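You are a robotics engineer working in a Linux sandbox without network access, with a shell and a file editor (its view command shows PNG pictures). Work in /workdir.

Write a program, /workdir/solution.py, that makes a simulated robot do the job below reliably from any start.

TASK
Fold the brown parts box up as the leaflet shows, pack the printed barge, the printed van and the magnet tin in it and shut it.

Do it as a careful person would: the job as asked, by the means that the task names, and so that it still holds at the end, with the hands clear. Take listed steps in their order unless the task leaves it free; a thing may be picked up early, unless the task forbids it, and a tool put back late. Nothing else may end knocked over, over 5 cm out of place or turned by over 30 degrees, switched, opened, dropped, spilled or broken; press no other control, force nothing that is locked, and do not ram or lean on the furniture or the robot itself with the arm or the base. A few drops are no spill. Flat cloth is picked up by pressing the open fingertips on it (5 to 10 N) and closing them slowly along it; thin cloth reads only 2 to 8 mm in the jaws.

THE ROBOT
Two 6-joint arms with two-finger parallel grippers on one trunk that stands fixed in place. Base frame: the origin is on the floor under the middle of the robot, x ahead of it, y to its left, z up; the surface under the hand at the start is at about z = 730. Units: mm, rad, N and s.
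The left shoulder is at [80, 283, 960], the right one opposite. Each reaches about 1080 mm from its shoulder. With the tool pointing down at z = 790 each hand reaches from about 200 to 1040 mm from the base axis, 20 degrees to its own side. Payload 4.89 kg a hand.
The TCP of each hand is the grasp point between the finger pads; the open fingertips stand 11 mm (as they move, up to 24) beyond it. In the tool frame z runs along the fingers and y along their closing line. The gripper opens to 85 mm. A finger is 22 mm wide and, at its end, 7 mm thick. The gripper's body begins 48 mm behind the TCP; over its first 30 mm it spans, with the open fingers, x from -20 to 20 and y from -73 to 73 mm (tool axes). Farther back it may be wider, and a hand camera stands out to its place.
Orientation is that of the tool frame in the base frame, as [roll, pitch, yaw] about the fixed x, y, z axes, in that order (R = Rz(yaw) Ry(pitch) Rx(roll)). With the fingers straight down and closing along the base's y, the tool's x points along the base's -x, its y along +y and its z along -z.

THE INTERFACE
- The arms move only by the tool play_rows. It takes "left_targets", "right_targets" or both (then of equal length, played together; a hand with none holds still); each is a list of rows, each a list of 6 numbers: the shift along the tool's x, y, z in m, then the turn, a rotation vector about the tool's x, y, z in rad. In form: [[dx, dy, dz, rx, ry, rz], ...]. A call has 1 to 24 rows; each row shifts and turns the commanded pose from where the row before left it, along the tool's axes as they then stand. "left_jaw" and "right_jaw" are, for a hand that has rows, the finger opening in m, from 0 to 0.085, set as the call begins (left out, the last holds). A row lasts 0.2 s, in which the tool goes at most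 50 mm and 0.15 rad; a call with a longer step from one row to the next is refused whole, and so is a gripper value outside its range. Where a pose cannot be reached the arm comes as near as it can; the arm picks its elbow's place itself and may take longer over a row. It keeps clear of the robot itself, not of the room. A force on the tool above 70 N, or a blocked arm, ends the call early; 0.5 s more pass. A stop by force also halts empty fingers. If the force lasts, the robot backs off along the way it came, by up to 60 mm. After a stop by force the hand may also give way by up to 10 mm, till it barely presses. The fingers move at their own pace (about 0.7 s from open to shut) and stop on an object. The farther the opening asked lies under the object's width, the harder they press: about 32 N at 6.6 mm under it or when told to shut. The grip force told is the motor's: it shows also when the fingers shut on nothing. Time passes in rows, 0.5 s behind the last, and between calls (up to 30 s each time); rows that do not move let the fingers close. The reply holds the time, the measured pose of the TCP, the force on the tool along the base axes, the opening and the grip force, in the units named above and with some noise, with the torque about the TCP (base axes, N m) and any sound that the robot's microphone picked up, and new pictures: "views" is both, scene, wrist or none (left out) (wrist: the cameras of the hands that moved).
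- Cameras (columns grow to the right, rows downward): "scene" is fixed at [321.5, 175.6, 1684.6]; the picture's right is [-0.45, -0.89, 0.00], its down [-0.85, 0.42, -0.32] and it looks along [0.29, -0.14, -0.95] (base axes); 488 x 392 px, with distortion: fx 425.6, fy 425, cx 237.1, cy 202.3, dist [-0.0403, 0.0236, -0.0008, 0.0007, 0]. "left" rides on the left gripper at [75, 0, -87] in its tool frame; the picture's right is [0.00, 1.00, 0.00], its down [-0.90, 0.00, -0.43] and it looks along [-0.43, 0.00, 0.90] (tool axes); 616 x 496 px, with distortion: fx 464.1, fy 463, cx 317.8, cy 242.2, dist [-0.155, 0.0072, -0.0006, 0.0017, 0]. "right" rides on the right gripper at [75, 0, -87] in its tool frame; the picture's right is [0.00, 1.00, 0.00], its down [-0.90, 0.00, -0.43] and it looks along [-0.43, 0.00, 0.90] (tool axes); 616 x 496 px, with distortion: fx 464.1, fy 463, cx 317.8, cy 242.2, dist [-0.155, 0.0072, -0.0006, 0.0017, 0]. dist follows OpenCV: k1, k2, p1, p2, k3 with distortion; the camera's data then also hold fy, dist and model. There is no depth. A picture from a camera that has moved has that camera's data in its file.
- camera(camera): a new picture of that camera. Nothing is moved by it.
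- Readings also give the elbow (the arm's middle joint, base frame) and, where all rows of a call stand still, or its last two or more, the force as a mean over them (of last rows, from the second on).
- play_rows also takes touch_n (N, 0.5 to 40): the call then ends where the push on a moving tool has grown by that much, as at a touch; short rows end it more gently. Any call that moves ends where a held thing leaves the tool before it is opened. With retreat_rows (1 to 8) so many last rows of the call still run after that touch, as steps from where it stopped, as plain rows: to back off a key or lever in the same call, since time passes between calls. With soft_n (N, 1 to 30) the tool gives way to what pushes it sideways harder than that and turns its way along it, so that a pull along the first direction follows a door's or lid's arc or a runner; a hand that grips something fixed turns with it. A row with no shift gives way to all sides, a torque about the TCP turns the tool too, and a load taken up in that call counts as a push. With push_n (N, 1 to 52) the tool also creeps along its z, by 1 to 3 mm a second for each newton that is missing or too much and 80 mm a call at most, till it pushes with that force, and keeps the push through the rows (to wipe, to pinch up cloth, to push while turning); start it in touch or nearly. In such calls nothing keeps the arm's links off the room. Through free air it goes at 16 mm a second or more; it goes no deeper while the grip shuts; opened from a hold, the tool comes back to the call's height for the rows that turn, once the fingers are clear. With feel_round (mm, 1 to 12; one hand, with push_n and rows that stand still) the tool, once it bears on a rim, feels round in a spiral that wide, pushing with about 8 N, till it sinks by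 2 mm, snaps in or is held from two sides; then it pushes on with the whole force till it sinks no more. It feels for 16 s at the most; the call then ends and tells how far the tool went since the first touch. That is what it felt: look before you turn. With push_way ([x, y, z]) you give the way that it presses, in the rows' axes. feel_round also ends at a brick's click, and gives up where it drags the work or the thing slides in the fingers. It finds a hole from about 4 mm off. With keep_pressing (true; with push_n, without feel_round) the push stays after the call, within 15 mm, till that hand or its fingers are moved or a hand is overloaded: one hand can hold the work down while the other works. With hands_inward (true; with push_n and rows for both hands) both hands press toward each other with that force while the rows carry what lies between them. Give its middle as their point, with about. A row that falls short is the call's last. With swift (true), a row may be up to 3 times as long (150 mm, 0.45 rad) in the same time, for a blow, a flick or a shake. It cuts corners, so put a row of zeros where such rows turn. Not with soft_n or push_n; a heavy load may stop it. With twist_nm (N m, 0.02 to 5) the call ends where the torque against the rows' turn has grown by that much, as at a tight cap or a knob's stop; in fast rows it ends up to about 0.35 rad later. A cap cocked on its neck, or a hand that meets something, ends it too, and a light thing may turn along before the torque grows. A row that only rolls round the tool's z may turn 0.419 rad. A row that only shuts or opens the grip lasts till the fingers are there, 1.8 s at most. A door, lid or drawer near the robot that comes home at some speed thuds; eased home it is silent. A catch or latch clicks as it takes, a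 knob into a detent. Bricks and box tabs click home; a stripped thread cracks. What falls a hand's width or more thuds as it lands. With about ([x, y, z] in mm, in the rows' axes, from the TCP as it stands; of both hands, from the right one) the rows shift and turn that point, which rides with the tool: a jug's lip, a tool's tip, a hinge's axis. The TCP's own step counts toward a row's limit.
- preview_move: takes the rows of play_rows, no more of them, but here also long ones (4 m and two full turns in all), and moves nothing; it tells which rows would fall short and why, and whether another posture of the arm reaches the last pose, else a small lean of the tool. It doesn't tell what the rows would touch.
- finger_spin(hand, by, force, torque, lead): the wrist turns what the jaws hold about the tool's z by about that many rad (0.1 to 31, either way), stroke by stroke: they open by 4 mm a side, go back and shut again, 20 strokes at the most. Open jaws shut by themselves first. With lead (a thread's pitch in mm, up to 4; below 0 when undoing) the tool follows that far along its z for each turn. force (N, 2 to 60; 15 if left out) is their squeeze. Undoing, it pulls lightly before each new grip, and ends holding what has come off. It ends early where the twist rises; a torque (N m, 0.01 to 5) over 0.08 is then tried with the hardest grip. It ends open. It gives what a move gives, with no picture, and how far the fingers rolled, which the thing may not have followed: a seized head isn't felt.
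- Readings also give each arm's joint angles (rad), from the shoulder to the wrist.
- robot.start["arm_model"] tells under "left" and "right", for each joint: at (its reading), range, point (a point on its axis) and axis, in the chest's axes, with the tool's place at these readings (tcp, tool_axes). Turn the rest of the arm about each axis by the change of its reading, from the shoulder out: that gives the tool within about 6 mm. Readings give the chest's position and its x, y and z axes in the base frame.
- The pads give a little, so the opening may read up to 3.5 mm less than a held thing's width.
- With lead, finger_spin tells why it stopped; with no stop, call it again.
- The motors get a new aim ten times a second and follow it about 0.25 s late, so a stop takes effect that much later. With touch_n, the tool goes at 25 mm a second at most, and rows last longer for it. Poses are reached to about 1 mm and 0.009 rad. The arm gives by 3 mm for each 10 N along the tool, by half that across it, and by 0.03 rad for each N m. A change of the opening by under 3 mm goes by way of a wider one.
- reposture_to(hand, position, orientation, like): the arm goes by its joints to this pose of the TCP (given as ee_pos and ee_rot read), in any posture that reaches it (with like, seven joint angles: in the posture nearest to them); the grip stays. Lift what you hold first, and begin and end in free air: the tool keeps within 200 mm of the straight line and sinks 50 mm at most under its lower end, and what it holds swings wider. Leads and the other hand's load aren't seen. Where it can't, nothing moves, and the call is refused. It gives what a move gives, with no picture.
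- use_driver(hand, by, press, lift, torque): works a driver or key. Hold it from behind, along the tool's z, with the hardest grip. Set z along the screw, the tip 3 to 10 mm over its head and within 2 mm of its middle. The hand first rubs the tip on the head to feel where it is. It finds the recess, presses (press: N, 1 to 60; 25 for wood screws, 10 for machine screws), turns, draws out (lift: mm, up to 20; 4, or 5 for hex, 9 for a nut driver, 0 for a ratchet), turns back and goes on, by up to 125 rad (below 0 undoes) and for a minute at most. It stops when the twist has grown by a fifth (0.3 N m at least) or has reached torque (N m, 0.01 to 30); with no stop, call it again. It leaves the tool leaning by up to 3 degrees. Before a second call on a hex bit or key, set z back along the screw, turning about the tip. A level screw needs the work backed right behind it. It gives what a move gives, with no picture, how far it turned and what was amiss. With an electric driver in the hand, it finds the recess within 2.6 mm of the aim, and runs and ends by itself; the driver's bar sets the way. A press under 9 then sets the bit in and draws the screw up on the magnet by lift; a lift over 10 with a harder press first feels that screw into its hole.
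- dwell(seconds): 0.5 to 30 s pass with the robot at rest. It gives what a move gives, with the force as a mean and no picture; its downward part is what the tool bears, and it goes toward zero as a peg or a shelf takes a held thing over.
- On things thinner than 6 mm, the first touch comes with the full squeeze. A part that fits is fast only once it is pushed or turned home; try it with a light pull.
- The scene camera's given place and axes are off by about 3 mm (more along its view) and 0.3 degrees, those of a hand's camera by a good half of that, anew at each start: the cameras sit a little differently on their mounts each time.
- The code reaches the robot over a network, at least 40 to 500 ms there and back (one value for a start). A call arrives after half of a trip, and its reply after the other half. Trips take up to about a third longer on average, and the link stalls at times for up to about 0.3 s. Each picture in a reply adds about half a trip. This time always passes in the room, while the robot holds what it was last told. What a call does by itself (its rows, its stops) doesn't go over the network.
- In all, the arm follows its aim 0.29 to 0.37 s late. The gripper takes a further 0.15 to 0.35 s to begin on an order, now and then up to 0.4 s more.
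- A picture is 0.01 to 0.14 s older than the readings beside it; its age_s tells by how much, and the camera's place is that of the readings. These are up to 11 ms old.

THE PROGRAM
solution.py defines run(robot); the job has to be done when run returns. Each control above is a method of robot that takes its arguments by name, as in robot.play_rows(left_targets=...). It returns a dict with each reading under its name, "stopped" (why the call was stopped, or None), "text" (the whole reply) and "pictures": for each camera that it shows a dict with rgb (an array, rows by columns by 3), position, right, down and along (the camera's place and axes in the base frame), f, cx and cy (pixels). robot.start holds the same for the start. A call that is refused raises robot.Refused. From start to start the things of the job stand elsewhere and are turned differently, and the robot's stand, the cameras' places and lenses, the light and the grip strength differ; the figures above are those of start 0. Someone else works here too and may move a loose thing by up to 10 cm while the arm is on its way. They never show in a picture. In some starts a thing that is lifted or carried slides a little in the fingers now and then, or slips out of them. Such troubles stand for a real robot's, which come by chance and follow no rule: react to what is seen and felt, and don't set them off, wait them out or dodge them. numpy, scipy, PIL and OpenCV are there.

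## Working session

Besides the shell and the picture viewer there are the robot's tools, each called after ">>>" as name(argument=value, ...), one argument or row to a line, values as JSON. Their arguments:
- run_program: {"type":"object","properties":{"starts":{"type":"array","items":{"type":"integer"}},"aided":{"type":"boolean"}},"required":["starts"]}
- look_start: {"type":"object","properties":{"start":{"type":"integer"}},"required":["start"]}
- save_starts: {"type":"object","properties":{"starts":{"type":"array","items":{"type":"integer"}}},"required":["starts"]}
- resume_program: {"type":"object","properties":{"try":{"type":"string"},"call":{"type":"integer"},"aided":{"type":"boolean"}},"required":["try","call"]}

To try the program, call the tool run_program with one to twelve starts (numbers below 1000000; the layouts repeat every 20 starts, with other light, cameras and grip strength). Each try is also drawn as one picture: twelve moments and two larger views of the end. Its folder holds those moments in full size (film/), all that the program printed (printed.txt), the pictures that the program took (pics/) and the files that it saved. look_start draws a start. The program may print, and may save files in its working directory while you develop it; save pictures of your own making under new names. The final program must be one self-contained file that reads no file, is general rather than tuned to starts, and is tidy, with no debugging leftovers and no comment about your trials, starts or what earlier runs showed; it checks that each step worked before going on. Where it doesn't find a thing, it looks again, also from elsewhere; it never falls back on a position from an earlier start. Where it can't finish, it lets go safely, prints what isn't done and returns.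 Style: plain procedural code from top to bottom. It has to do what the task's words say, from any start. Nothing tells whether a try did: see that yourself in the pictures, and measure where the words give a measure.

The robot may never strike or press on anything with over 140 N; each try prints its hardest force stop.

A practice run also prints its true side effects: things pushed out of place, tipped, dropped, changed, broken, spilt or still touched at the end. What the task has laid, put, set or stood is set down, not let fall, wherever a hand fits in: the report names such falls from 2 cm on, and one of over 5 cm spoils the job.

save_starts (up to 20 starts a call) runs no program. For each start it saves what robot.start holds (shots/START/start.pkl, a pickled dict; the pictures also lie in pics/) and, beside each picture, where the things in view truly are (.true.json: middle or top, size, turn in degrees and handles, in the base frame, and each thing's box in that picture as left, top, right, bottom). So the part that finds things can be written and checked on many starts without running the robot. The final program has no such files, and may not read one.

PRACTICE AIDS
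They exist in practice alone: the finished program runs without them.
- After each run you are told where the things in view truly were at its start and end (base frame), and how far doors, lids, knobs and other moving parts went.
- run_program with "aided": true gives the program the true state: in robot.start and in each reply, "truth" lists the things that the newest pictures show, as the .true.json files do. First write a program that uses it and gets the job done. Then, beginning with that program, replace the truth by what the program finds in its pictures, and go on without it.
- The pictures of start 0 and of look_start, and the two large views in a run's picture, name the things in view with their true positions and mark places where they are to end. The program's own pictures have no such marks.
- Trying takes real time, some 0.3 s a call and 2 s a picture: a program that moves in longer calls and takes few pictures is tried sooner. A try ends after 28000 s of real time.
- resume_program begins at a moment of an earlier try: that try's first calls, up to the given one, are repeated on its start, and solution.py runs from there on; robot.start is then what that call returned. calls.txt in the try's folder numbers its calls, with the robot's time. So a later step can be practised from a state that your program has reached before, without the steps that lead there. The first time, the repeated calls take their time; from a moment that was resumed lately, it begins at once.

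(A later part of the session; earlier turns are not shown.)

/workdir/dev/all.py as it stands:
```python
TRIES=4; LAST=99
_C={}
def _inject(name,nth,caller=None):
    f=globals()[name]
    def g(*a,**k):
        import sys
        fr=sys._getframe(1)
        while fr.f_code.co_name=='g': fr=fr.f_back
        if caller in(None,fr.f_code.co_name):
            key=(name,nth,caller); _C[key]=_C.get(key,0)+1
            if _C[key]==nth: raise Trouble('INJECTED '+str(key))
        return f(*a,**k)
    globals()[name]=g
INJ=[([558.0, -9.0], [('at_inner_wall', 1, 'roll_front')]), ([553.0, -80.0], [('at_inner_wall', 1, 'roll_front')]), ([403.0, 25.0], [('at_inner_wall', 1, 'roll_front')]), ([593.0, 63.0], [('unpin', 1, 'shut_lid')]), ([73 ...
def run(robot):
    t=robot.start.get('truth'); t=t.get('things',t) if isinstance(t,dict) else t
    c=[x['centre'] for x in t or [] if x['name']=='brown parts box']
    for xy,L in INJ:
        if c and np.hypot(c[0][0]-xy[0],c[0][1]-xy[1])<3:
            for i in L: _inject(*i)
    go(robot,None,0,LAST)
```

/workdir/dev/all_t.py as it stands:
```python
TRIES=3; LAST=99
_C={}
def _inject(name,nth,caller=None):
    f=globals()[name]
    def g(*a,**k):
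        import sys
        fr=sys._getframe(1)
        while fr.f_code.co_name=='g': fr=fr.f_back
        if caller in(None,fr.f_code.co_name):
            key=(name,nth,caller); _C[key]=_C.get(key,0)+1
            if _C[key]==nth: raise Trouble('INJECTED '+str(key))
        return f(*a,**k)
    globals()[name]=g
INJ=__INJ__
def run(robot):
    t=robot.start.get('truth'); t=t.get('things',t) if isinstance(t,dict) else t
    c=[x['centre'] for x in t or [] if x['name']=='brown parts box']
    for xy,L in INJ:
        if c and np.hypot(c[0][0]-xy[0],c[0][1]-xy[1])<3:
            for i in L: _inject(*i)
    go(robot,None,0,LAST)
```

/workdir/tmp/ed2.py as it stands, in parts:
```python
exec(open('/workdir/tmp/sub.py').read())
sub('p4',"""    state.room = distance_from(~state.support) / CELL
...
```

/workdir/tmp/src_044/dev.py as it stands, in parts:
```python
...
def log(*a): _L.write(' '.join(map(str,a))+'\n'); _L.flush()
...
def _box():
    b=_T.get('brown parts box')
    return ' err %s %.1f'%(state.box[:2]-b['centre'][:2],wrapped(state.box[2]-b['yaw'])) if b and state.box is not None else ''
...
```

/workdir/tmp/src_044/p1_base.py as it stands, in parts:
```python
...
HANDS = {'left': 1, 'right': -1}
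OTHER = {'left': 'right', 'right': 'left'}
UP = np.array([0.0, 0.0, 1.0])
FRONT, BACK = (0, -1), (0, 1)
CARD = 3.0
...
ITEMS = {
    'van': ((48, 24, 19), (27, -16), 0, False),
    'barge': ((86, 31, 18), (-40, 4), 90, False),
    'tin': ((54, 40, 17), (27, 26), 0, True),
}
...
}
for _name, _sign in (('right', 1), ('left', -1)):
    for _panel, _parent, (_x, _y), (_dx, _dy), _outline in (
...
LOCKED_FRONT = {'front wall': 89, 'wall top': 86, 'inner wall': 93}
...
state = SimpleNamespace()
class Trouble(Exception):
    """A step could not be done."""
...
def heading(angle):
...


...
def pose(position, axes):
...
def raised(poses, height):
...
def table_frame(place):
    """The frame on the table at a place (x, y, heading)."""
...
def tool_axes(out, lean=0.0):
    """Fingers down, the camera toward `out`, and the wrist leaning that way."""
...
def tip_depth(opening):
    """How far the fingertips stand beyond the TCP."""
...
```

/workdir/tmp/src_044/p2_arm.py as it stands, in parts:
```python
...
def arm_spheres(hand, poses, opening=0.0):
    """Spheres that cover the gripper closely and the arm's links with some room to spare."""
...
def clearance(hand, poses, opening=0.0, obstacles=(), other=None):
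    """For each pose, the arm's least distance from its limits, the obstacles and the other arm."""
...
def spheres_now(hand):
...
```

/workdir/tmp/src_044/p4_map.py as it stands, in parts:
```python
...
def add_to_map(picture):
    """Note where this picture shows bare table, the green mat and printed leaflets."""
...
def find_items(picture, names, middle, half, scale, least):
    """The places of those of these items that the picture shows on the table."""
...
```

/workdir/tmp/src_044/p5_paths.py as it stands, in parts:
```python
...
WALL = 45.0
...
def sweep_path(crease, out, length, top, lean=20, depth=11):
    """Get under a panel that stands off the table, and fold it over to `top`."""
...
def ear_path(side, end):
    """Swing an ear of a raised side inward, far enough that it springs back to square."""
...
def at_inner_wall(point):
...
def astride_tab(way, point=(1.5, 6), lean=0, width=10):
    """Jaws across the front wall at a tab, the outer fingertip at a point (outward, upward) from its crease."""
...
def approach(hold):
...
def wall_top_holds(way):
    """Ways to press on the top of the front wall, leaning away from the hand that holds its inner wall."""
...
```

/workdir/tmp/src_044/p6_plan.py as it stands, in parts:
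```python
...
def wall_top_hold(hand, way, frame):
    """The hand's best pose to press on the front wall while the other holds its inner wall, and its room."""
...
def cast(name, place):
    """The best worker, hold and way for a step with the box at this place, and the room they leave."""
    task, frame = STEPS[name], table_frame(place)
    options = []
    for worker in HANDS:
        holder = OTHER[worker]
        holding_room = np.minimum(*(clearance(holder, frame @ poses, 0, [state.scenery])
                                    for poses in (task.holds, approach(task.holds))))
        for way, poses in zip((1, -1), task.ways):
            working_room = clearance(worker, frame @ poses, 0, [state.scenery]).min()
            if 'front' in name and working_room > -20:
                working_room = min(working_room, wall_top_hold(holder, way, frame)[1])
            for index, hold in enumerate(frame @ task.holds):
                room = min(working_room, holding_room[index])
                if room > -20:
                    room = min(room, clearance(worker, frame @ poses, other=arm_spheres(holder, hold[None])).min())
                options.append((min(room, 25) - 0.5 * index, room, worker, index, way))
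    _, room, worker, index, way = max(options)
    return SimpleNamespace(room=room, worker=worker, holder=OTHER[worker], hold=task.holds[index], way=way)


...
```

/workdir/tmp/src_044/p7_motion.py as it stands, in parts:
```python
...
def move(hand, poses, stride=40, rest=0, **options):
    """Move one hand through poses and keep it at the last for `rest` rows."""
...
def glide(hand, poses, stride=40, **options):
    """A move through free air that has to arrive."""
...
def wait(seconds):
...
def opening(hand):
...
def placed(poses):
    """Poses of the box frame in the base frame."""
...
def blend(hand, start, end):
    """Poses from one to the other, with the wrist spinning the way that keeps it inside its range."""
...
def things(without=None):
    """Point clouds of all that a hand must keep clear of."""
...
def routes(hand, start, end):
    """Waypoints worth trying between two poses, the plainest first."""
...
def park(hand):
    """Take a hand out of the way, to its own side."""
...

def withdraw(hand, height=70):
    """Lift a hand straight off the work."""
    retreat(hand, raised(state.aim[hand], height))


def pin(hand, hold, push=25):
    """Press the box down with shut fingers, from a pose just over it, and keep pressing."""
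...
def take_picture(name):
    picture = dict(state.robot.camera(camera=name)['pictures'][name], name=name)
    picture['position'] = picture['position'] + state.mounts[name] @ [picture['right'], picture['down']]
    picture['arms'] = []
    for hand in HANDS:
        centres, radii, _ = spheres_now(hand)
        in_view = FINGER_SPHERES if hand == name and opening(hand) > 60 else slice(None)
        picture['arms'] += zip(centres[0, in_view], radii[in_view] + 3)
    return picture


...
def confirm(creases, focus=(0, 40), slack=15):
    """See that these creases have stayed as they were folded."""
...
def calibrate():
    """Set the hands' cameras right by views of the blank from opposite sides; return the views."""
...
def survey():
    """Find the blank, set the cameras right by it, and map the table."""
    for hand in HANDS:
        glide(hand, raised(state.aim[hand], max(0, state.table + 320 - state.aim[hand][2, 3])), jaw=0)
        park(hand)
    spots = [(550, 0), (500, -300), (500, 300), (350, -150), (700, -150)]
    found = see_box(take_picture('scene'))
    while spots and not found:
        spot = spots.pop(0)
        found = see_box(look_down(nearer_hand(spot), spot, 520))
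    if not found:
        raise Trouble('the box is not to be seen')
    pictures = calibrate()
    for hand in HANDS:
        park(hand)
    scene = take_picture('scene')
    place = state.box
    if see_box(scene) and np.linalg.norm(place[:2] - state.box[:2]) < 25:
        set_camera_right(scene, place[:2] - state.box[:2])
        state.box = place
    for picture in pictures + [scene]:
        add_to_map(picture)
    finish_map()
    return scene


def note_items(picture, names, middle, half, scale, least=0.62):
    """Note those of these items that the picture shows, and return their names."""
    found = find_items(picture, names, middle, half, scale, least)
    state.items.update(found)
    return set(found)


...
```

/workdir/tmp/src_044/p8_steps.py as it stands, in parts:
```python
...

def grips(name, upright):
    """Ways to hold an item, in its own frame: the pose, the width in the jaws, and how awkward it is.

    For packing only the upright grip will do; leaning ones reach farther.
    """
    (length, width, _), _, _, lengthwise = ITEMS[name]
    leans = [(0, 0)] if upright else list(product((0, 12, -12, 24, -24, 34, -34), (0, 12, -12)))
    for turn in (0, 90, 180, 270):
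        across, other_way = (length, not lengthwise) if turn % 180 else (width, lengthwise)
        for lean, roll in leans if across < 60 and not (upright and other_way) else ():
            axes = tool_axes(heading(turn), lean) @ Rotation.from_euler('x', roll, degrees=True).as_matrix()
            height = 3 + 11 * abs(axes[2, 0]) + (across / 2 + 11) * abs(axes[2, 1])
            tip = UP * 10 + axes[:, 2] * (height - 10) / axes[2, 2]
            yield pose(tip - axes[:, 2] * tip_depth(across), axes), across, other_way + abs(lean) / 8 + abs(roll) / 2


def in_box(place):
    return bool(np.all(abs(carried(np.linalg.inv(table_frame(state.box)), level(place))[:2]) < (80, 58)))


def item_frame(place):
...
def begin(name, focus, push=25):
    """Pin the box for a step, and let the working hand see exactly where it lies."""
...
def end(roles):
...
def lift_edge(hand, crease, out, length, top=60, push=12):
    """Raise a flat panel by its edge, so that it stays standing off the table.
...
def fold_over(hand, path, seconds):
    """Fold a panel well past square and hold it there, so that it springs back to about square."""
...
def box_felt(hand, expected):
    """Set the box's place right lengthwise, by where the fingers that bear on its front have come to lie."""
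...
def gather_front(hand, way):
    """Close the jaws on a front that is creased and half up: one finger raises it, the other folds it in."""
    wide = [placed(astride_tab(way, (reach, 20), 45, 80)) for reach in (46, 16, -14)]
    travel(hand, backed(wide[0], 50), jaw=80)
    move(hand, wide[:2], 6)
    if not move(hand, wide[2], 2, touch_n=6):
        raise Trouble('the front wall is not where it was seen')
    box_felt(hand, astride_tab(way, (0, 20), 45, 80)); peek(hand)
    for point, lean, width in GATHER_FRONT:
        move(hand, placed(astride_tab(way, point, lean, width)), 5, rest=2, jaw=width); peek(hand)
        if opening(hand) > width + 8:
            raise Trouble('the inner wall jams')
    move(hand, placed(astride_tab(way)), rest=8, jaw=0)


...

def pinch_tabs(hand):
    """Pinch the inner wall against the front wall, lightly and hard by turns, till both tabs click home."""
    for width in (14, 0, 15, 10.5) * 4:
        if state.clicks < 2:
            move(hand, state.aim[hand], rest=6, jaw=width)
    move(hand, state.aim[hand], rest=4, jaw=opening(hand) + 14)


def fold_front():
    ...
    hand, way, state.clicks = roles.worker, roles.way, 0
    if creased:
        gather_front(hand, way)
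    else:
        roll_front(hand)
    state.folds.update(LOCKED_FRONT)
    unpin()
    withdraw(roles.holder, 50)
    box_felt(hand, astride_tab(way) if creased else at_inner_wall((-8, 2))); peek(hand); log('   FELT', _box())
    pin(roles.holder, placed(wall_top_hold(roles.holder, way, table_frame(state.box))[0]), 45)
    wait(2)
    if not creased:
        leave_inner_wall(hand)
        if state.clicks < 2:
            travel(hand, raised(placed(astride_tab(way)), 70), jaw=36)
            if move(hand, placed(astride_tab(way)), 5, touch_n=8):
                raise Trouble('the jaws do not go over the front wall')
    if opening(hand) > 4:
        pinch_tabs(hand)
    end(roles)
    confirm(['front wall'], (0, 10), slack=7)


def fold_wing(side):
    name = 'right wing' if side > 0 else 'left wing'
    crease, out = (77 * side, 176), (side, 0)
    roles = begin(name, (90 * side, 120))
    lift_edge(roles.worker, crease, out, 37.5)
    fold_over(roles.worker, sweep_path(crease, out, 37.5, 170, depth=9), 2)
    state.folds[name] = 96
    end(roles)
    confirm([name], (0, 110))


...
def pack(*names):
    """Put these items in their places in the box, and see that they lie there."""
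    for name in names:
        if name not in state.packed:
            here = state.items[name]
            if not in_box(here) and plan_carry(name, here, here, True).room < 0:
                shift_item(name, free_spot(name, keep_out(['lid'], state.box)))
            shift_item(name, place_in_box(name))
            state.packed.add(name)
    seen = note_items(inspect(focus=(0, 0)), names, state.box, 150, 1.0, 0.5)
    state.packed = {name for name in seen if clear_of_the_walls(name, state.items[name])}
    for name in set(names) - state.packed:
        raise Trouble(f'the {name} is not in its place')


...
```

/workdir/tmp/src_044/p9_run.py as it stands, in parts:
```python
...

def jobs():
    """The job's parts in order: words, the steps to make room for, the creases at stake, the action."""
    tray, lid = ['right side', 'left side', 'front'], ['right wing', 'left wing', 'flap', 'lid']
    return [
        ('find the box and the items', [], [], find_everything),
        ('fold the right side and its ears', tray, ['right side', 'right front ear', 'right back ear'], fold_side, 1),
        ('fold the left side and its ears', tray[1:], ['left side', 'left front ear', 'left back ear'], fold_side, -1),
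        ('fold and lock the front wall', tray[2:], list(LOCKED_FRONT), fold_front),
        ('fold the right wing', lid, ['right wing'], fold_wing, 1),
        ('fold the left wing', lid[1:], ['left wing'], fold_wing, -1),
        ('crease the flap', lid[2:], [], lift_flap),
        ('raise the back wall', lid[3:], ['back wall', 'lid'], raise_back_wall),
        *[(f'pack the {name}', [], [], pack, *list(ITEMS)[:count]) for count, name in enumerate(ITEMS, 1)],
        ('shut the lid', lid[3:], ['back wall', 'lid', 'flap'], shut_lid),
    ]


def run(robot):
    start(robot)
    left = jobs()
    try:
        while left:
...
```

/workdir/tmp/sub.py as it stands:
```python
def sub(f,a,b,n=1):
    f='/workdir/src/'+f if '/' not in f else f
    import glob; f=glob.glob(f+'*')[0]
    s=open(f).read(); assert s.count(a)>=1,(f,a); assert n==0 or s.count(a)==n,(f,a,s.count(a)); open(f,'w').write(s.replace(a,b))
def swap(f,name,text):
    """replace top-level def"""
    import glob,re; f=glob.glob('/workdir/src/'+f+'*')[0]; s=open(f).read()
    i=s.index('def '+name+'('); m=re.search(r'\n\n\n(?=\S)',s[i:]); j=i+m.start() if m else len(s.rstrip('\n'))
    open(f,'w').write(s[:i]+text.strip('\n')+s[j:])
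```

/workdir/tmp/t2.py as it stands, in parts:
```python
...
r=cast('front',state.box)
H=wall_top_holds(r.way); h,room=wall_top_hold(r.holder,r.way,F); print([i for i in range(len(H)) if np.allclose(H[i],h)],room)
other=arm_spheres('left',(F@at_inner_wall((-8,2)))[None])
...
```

```bash
cd /workdir; cat > tmp/e50.py <<'E'
exec(open('/workdir/tmp/sub.py').read())
import re,glob
# no development calls in the parts
f=glob.glob('/workdir/src/p8*')[0]; s=open(f).read()
s=s.replace("; log('   FELT', _box())","")
s=re.sub(r"; peek\(\w+\)","",s); assert 'peek' not in s and 'log(' not in s; open(f,'w').write(s)

# routes
swap('p7','travel','''
def best_route(hand, target, jaw=None):
    """Poses that take a hand to a target, and by how much they keep clear of all things."""
    start, obstacles, other = state.aim[hand], things(state.load), spheres_now(OTHER[hand])
    width = np.clip(max(opening(hand), jaw or 0), 0, 85)
    options = []
    for route in routes(hand, start, target):
        legs = [blend(hand, a, b) for a, b in zip(route, route[1:]) if not np.allclose(a, b)]
        path = np.concatenate([start[None], *legs, target[None]])
        room = clearance(hand, path, width, obstacles, other)
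        steps = np.arange(len(path))
        wanted = np.minimum(room[0] + steps, room[-1] + steps[::-1]) - 2
        margin = (room - np.minimum(wanted, 25 if state.load else 12)).min()
        options.append(SimpleNamespace(path=path[1:], margin=margin))
        if margin >= 0:
            break
    return max(options, key=lambda option: option.margin)


def travel(hand, target, jaw=None):
    """Take a hand to a pose through free air."""
    route = best_route(hand, target, jaw)
    if route.margin < -12:
        raise Trouble(f'the {hand} hand has no free way')
    glide(hand, route.path, jaw=jaw)
''')
swap('p6','wall_top_hold','''
def wall_top_room(hand, way, frame):
    """The room that each of the holds on the front wall leaves while the other hand holds the inner wall."""
    holds = wall_top_holds(way)
    workers = [arm_spheres(OTHER[hand], (frame @ other)[None])
               for other in (at_inner_wall((-9, 2)), raised(astride_tab(way), 35))]
    return np.min([clearance(hand, frame @ poses, 0, [state.scenery], worker)
                   for poses in (raised(holds, -14), approach(holds)) for worker in workers], axis=0)
''')
sub('p6',"wall_top_hold(holder, way, frame)[1]","wall_top_room(holder, way, frame).max()")
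sub('p8',"def pinch_tabs(hand):",'''def press_wall_top(hand, way):
    """Press on the top of the front wall, with the first hold that has room and a free way to it."""
    options = []
    for hold, room in zip(placed(wall_top_holds(way)), wall_top_room(hand, way, table_frame(state.box))):
        margin = best_route(hand, approach(hold)).margin if room > -15 else room
        options.append((min(room - 3, margin + 3, 0), hold))
        if options[-1][0] == 0:
            break
    pin(hand, max(options, key=lambda option: option[0])[1], 45)
    wait(2)


def pinch_tabs(hand):''')
sub('p8',"""    pin(roles.holder, placed(wall_top_hold(roles.holder, way, table_frame(state.box))[0]), 45)
    wait(2)
""","    press_wall_top(roles.holder, way)\n")
sub('p8',"confirm(['front wall'], (0, 10), slack=7)","confirm(['front wall'], (0, 10), slack=7 if state.clicks < 2 else 22)")
sub('p8',"""    if not move(hand, wide[2], 2, touch_n=6):
        raise Trouble('the front wall is not where it was seen')
    box_felt(hand, astride_tab(way, (0, 20), 45, 80))
""","""    if move(hand, wide[2], 2, touch_n=6):
        box_felt(hand, astride_tab(way, (0, 20), 45, 80))
""")

# grips: the roll is as large as still lets the higher finger catch the item
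swap('p8','grips','''
def grips(name, upright):
    """Ways to hold an item, in its own frame: the pose, the width in the jaws, and how awkward it is.

    For packing only the upright grip will do.  Leaning ones reach farther, and they roll no more
    than lets the higher finger catch the item.
    """
    (length, width, _), _, _, lengthwise = ITEMS[name]
    for turn in (0, 90, 180, 270):
        across, other_way = (length, not lengthwise) if turn % 180 else (width, lengthwise)
        if across > 60 or upright and other_way:
            continue
        most = np.degrees(7 / (across + 11))
        for lean, roll in [(0, 0)] if upright else product((0, 12, -12, 24, -24, 34, -34), (0, most, -most)):
            axes = tool_axes(heading(turn), lean) @ Rotation.from_euler('x', roll, degrees=True).as_matrix()
            height = 3 + 11 * abs(axes[2, 0]) + (across / 2 + 11) * abs(axes[2, 1])
            tip = UP * 10 + axes[:, 2] * (height - 10) / axes[2, 2]
            grip = pose(tip - axes[:, 2] * tip_depth(across), axes)
            yield grip, across, other_way + abs(lean) / 8 + 6 * abs(roll) / most
''')

# both sides first, then the four ears, as in the leaflet
swap('p8','fold_side','''
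def fold_side(label):
    """Fold a side up.  On its way past square its ears meet the flat card and bend outward."""
    name, side = f'{label} side', SIDES[label]
    crease, out = (81.5 * side, 0), (side, 0)
    if state.folds.get(name, 0) < 70:
        roles = begin(name, (90 * side, 40))
        lift_edge(roles.worker, crease, out, WALL)
        fold_over(roles.worker, sweep_path(crease, out, WALL, 160), 8)
        state.folds.update({name: 91, f'{label} front ear': -35, f'{label} back ear': -35})
        end(roles)
        confirm([name], (0, 10))


def fold_ears(label):
    """Fold both ears of a side in; that pushes the side back, so set it upright again."""
    name, side = f'{label} side', SIDES[label]
    ears = [f'{label} front ear', f'{label} back ear']
    roles = begin(name, (90 * side, 40))
    hand = roles.worker
    for ear, way in zip(ears, (-1, 1)):
        path = placed(ear_path(side, way))
        travel(hand, raised(path[0], 55))
        move(hand, path, 15, rest=3)
        move(hand, path[:14:-1], 15)
        withdraw(hand, 55)
        state.folds[ear] = 89
    path = placed(sweep_path((81.5 * side, 0), (side, 0), WALL, 100)[5:])
    travel(hand, raised(path[0], 10))
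    move(hand, path, 5, touch_n=6)
    move(hand, path[3], 10)
    state.folds[name] = 91
    end(roles)
    confirm([name, *ears], (0, 10))
''')
sub('p8',"""def fold_wing(side):
    name = 'right wing' if side > 0 else 'left wing'
""",'''def fold_wing(label):
    """Fold a wing in while the lid still lies on the table, which backs it."""
    name, side = f'{label} wing', SIDES[label]
''')
sub('p1',"OTHER = {'left': 'right', 'right': 'left'}\n","OTHER = {'left': 'right', 'right': 'left'}\nSIDES = {'right': 1, 'left': -1}\n")
sub('p1',"for _name, _sign in (('right', 1), ('left', -1)):","for _name, _sign in SIDES.items():")
sub('p8',"""    for name in set(names) - state.packed:
        raise Trouble(f'the {name} is not in its place')
""","""    astray = [name for name in names if name not in state.packed]
    if astray:
        raise Trouble(f'the {astray[0]} is not in its place')
""")
swap('p9','jobs','''
def jobs():
    """The job's parts in order: words, the steps to make room for, the creases at stake, the action."""
    tray, lid = ['right side', 'left side', 'front'], ['right wing', 'left wing', 'flap', 'lid']
    right, left = ([f'{label} {part}' for part in ('side', 'front ear', 'back ear')] for label in SIDES)
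    return [
        ('find the box and the items', [], [], find_everything),
        ('fold the right side', tray, right[:1], fold_side, 'right'),
        ('fold the left side', tray, left[:1], fold_side, 'left'),
        ('fold the right ears', tray, right, fold_ears, 'right'),
        ('fold the left ears', tray[1:], left, fold_ears, 'left'),
        ('fold and lock the front wall', tray[2:], list(LOCKED_FRONT), fold_front),
        ('fold the right wing', lid, ['right wing'], fold_wing, 'right'),
        ('fold the left wing', lid[1:], ['left wing'], fold_wing, 'left'),
        ('crease the flap', lid[2:], [], lift_flap),
        ('raise the back wall', lid[3:], ['back wall', 'lid'], raise_back_wall),
        *[(f'pack the {name}', [], [], pack, *list(ITEMS)[:count]) for count, name in enumerate(ITEMS, 1)],
        ('shut the lid', lid[3:], ['back wall', 'lid', 'flap'], shut_lid),
        ('take the hands away', [], [], park_both),
    ]
''')
sub('p9',"""        for hand in HANDS:
            park(hand)
    except""","    except")
sub('p9',"""        for hand in HANDS:
            park(hand)
        scene""","        park_both()\n        scene")
sub('p7',"def withdraw(hand","""def park_both():
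    for hand in HANDS:
        park(hand)


def withdraw(hand""")
sub('p7',"""    pictures = calibrate()
    for hand in HANDS:
        park(hand)
""","    pictures = calibrate()\n    park_both()\n")
sub('p7',"""        for hand in HANDS:
            park(hand)
        scene = take""","        park_both()\n        scene = take")
sub('p8',"""    for hand in HANDS:
        park(hand)
    for hand, hold in""","    park_both()\n    for hand, hold in")
# a camera that has never seen the box has no colours yet
sub('p7',"""    for picture in pictures + [scene]:
        add_to_map(picture)
""","""    for picture in pictures + [scene] * ('scene' in state.colours):
        add_to_map(picture)
""")
sub('p7',"    found = find_items(picture, names, middle, half, scale, least)\n","    found = find_items(picture, names, middle, half, scale, least) if picture['name'] in state.colours else {}\n")
E
python3 tmp/e50.py; cat tmp/inj.py; cat tmp/mock.sh; cat dev/r.sh; awk 'length>110' src/p[0-9]*.py | wc -l;  awk 'length>120' src/p[0-9]*.py | wc -l
```

```text
import json,sys
I=eval(sys.argv[1]); out=[]
for k,L in I.items():
    t=json.load(open(f'/workdir/shots/{k}/pics/000_scene.true.json')); t=t['things'] if isinstance(t,dict) else t
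    out.append(([x['centre'][:2] for x in t if x['name']=='brown parts box'][0],L))
open('/workdir/dev/all.py','w').write(open('/workdir/dev/all_t.py').read().replace('__INJ__',repr(out))); print(out)
cd /workdir; (OMP_NUM_THREADS=1 python3 tmp/mock.py "${1:-range(0,20,2)}" > tmp/m0.txt 2>&1 & OMP_NUM_THREADS=1 python3 tmp/mock.py "${2:-range(1,20,2)}" > tmp/m1.txt 2>&1; wait); cat tmp/m0.txt tmp/m1.txt | grep -v "^{" | sort -n | cut -c1-420
# r.sh RUN JOB [last] : build a resume script that goes on after job JOB of RUN
R=$(ls -d /workdir/runs/$1 /workdir/runs/$1_* 2>/dev/null | tail -1)
echo "TRIES=${T:-2}
def run(robot): go(robot,'$R/ck_j$2.pkl',$(($2+1)),${3:-99})" > /workdir/dev/res.py
sh /workdir/tmp/build.sh dev/res.py; grep "CHECKPOINT j$2 " $R/log.txt
16
0
```

```bash
cd /workdir; cat tmp/mock.py 2>/dev/null | head -80; for s in 30 34 39 25; do grep -m3 "look_from<begin\|CAM.*confirm\|CAM.*inspect" runs/044_start$s/log.txt | cut -c1-150; done; grep -h "CAM.*[rl][fb]e=-" runs/04[34]*/log.txt | head -5 | cut -c1-150
```

```text
# kinematic mock: python3 tmp/mock.py A B
exec(open('/workdir/tmp/off.py').read().replace('def start(k)','def start0(k)').replace('pic,T=start(k)','pic,T=start0(k)'))
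import traceback
def peek(*a): pass
log=_box=peek
def why(h,path,op,other):
    C,R,sp=arm_spheres(h,path,op); a=arm_joints(h,path)
    bar=np.linalg.norm(np.maximum(C[...,[0,2]]-[160,800],0),axis=-1)-R; sc=state.scenery.query(C)[0]-R-4
    ot=(np.linalg.norm(C[:,:,None]-other[0][0],axis=-1)-R[:,None]-other[1]).min(2)
    v={'reach':sp.min(),'bar':bar.min(),'scen':sc.min(),'arm':ot.min()}; k=min(v,key=v.get)
    ex={'reach':'spin%.0f'%abs(a.spin).max(),'bar':bar.min(0).argmin(),'scen':sc.min(0).argmin(),'arm':ot.min(0).argmin()}[k]
    return f'{h[0]} {k} {ex} at {np.round(path[-1][:3,3])} {CUR[0]}'
class Mock:
    class Refused(Exception): pass
    def __init__(s,st): s.start=st; s.t=0; s.n=0; s.op={h:85. for h in HANDS}; state.reading=st; s.P={h:measured(h) for h in HANDS}; s.worst={}
    def rd(s,stopped=None):
        r={'stopped':stopped,'text':'','clock':s.t}; s.n+=1
        for h in HANDS: r.update({h+'_ee_pos':s.P[h][:3,3].copy(),h+'_ee_rot':Rotation.from_matrix(s.P[h][:3,:3]).as_euler('xyz'),h+'_force':np.zeros(3),h+'_opening':s.op[h]})
        return r
    def dwell(s,seconds): s.t+=seconds; return s.rd()
    def play_rows(s,**k):
        fr=sys._getframe(1); names=[]
        while fr: names.append(fr.f_code.co_name); fr=fr.f_back
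        names=[n for n in names if n not in('play','move','nudge','glide')]; stopped=None
        for h in HANDS:
            if h+'_targets' not in k: continue
            if h+'_jaw' in k:
                assert 0<=k[h+'_jaw']<=0.085; s.op[h]=k[h+'_jaw']*1000
                if names[0]=='pick' and s.op[h]==0: s.op[h]=sys._getframe(3).f_locals['width']
            path=[]
            for r in k[h+'_targets']:
                assert np.linalg.norm(r[:3])<=0.05 and np.linalg.norm(r[3:])<=0.15
                s.P[h]=s.P[h]@pose(np.array(r[:3])*1000,Rotation.from_rotvec(r[3:]).as_matrix()); path.append(s.P[h])
            if 'push_n' in k: s.P[h]=raised(s.P[h],-8)
            o=OTHER[h]; c=clearance(h,np.array(path),s.op[h],[state.scenery],arm_spheres(o,s.P[o][None],s.op[o])).min()
            key='<'.join(names[:2])
            if c<-3 and len(k[h+'_targets']) and not (names[0]=='slide_box' and 'right_targets' in k and 'left_targets' in k): s.worst[key]=min(s.worst.get(key,(0,)),(round(c),why(h,np.array(path),s.op[h],arm_spheres(o,s.P[o][None],s.op[o]))))
            n=len(path)
            if 'touch_n' in k and names[0] in('touch_table','slide_box','set_down'):
                stopped='touch'; s.P[h]=raised(s.P[h],{'touch_table':4,'slide_box':8,'set_down':7}[names[0]])
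        s.t+=n*0.2+0.8; TIME[names[0]]=TIME.get(names[0],0)+n*0.2+0.8
        return s.rd(stopped)
CUR=[None]; TIME={}
_pick=pick
def pick(name,goal): CUR[0]=name; return _pick(name,goal)
take_picture=lambda name:{'name':name}
see_box=lambda *a:True
note_items=lambda p,names,*a:set(names)
force=lambda *a:13 if sys._getframe(1).f_code.co_name!='roll_front' else 15+sys._getframe(1).f_locals['reach']*2+10
box_felt=lambda *a:None
top_view=top_view
_lid=lid_is_down
def lid_is_down():
    try: _lid()
    except KeyError: pass
    return True
_mr=best_place
def best_place(n):
    r=_mr(n)
    if np.any(r!=state.box): EV.append('slide%s'%np.round(r-state.box))
    return r
_si=shift_item
def shift_item(n,g):
    if not in_box(g): EV.append('%s%s'%(n,np.round(g-state.items[n])[:2]))
    _si(n,g)
KS=eval(sys.argv[1])
if __name__=='__main__':
  for k in KS:
    st=pickle.load(open(f'/workdir/shots/{k}/start.pkl','rb')); m=Mock(st); start(m); EV=[]; t0=time.time()
    pic,T=setup(k); state.items={n:np.array([*T[x]['centre'][:2],T[x]['yaw']]) for n,x in NAMES.items() if x in T}
    for name in state.items:
        spot = np.int32((state.items[name][:2] - MAP_MIDDLE + MAP_HALF) * CELL)
        state.bare |= cv2.circle(np.zeros(state.bare.shape, np.uint8), spot, int(45 * CELL), 1, -1) > 0
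    finish_map(); TRIES=1; res='ok'
    try:
        for h in HANDS: glide(h,raised(state.aim[h],max(0,1050-state.aim[h][2,3])),jaw=0); park(h)
        for j in jobs()[1:]:
            if j[3] is pack and j[-1] not in state.items: continue
            persevere(*j[1:])
        for h in HANDS: park(h)
24 CAM left look_from<begin<fold_side 
59 CAM left look_from<look_down<inspect rbe=88 rfe=89 rs=91
65 CAM right look_from<begin<fold_side rbe=88 rfe=89 rs=91
25 CAM right look_from<look_down<inspect 
33 CAM right look_from<begin<fold_side 
68 CAM right look_from<look_down<inspect rbe=86 rfe=89 rs=91
37 CAM left look_from<look_down<inspect 
46 CAM left look_from<look_down<inspect 
53 CAM left look_from<begin<fold_side 
24 CAM right look_from<begin<fold_side 
59 CAM left look_from<look_down<inspect rbe=85 rfe=88 rs=92
66 CAM left look_from<begin<fold_side rbe=85 rfe=88 rs=92
64 CAM right look_from<look_down<inspect rbe=-32 rfe=86 rs=84
71 CAM right look_from<begin<fold_side rbe=-32 rfe=86 rs=84
```

```bash
cd /workdir; python3 - <<'E'
exec(open('/workdir/tmp/sub.py').read())
sub('p8',"""    ears = [f'{label} front ear', f'{label} back ear']
    roles = begin""","""    ears = [f'{label} front ear', f'{label} back ear']
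    fold_side(label)
    roles = begin""")
sub('p8','"""Fold a side up.  On its way past square its ears meet the flat card and bend outward."""','"""Fold a side up unless it stands.  On its way past square its ears meet the card and bend outward."""')
E
sh tmp/mock.sh; cat dev/all_t.py
```

```text
0 ok 1059s 344 calls ['barge[-105.  -90.]', 'slide[ 0.  0. 20.]'] {'pin<press_wall_top': (-4, 'l arm 5 at [501.  41. 815.] barge')} 15s
1 ok 972s 321 calls ['slide[-75. -45.   0.]'] {'pin<press_wall_top': (-6, 'l arm 5 at [465.   5. 817.] None'), 'leave_inner_wall<fold_front': (-5, 'r arm 8 at [528. -39. 750.] None')} 5s
2 ok 1030s 331 calls ['slide[-60.  45. -40.]', 'slide[-15.   0.   0.]'] {'pin<press_wall_top': (-6, 'l arm 5 at [434.  38. 817.] tin'), 'leave_inner_wall<fold_front': (-5, 'r arm 8 at [451. -37. 750.] tin')} 15s
3 ok 1060s 346 calls ['slide[-60. -75.   0.]', 'slide[-15. 105.  40.]'] {'pin<press_wall_top': (-6, 'r arm 5 at [619. 111. 817.] tin'), 'leave_inner_wall<fold_front': (-5, 'l arm 8 at [555. 152. 750.] tin')} 14s
4 ok 1019s 331 calls ['slide[45. 60.  0.]', 'slide[-75. -45.   0.]'] {'pin<press_wall_top': (-6, 'l arm 5 at [530. -97. 817.] tin'), 'leave_inner_wall<fold_front': (-5, 'r arm 8 at [ 599. -129.  750.] tin')} 5s
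5 ok 1016s 328 calls ['slide[-60.   0.   0.]'] {'pin<press_wall_top': (-6, 'l arm 5 at [524. 127. 817.] tin'), 'leave_inner_wall<fold_front': (-5, 'r arm 8 at [552.  55. 750.] tin')} 4s
6 ok 959s 318 calls [] {'pin<press_wall_top': (-4, 'l arm 5 at [505. -94. 815.] tin'), 'retreat<withdraw': (-14, 'r reach spin138 at [775.  48. 909.] tin'), 'retreat<travel': (-12, 'r reach spin133 at [697.  24. 975.] tin')} 4s
7 ok 1014s 333 calls ['slide[30. 15. 20.]', 'slide[-30.   0.   0.]'] {'pin<press_wall_top': (-6, 'l arm 5 at [470. -10. 817.] tin'), 'leave_inner_wall<fold_front': (-5, 'r arm 8 at [523. -66. 750.] tin')} 6s
8 ok 988s 325 calls ['slide[-15.  30.   0.]', 'slide[-45. -30.   0.]'] {'pin<press_wall_top': (-6, 'l arm 5 at [517. -36. 817.] tin'), 'leave_inner_wall<fold_front': (-5, 'r arm 8 at [589. -63. 750.] tin')} 3s
9 ok 1018s 333 calls ['slide[-75. -15.   0.]', 'slide[15. 30.  0.]'] {'pin<press_wall_top': (-6, 'r arm 5 at [748.  70. 817.] tin'), 'leave_inner_wall<fold_front': (-5, 'l arm 8 at [695. 125. 750.] tin')} 6s
10 ok 1032s 333 calls ['slide[ 15. -90.   0.]'] {'pin<press_wall_top': (-4, 'l arm 5 at [528.  32. 815.] tin')} 8s
11 ok 1058s 341 calls ['slide[  0. -45.   0.]', 'slide[-75.   0.   0.]', 'tin[-30.   0.]'] {'pin<press_wall_top': (-6, 'l arm 5 at [550.  77. 817.] tin'), 'leave_inner_wall<fold_front': (-5, 'r arm 8 at [590.  11. 750.] tin')} 5s
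12 ok 1007s 330 calls ['slide[-15. -15.   0.]', 'slide[-60. -15.   0.]'] {'pin<press_wall_top': (-6, 'l arm 5 at [493. -96. 817.] tin'), 'leave_inner_wall<fold_front': (-5, 'r arm 8 at [ 545. -152.  750.] tin')} 5s
13 ok 1025s 335 calls ['slide[  0. -15.  20.]', 'slide[-30. -45.   0.]'] {'pin<press_wall_top': (-5, 'l arm 5 at [314.  43. 817.] tin'), 'leave_inner_wall<fold_front': (-4, 'r arm 8 at [367. -12. 750.] tin')} 8s
14 ok 1060s 347 calls ['slide[-15. -15.   0.]', 'slide[-105.  -30.   20.]', 'van[-90. -30.]'] {'pin<press_wall_top': (-6, 'l arm 5 at [621. -14. 817.] tin'), 'leave_inner_wall<fold_front': (-5, 'r arm 8 at [656. -83. 750.] tin')} 11s
15 ok 1133s 363 calls ['slide[120. 135.  20.]', 'barge[ 150. -330.]', 'slide[ -75. -165.    0.]'] {'pin<press_wall_top': (-4, 'l arm 5 at [ 360. -225.  815.] barge')} 59s
16 ok 1030s 337 calls ['slide[30. 45.  0.]', 'slide[-30. -75.   0.]', 'van[-15. -15.]'] {'pin<press_wall_top': (-6, 'l arm 5 at [541. -27. 817.] tin'), 'leave_inner_wall<fold_front': (-5, 'r arm 8 at [602. -73. 750.] tin')} 6s
17 ok 1039s 340 calls ['slide[30. 45.  0.]', 'van[ 45. -15.]', 'slide[-60. -60.   0.]'] {'pin<press_wall_top': (-6, 'l arm 5 at [491.  12. 817.] van'), 'leave_inner_wall<fold_front': (-5, 'r arm 8 at [559. -22. 750.] van')} 44s
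18 ok 1043s 341 calls ['slide[  0. 105.  40.]', 'tin[-75.   0.]'] {'pin<press_wall_top': (-6, 'r arm 5 at [690.  21. 817.] tin'), 'leave_inner_wall<fold_front': (-5, 'l arm 8 at [634.  72. 750.] tin')} 7s
19 ok 1068s 344 calls ['slide[-90.  15.   0.]', 'barge[ 465. -210.]'] {'pin<press_wall_top': (-6, 'l arm 9 at [726.  65. 817.] barge'), 'leave_inner_wall<fold_front': (-5, 'r arm 12 at [670.  13. 750.] barge')} 30s
TRIES=3; LAST=99
_C={}
def _inject(name,nth,caller=None):
    f=globals()[name]
    def g(*a,**k):
        import sys
        fr=sys._getframe(1)
        while fr.f_code.co_name=='g': fr=fr.f_back
        if caller in(None,fr.f_code.co_name):
            key=(name,nth,caller); _C[key]=_C.get(key,0)+1
            if _C[key]==nth: raise Trouble('INJECTED '+str(key))
        return f(*a,**k)
    globals()[name]=g
INJ=__INJ__
def run(robot):
    t=robot.start.get('truth'); t=t.get('things',t) if isinstance(t,dict) else t
    c=[x['centre'] for x in t or [] if x['name']=='brown parts box']
    for xy,L in INJ:
        if c and np.hypot(c[0][0]-xy[0],c[0][1]-xy[1])<3:
            for i in L: _inject(*i)
    go(robot,None,0,LAST)
```

```bash
cd /workdir; cp -r src tmp/src_045; cat src/p[0-9]*.py > solution.py; python3 -m py_compile solution.py; python3 -m pyflakes solution.py; grep -n "peek\|log(\|open(" solution.py | grep -v "np.log\|opening(\|opened(" ; wc -l solution.py
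```

```text
1810 solution.py
python3.13: No module named pyflakes
```

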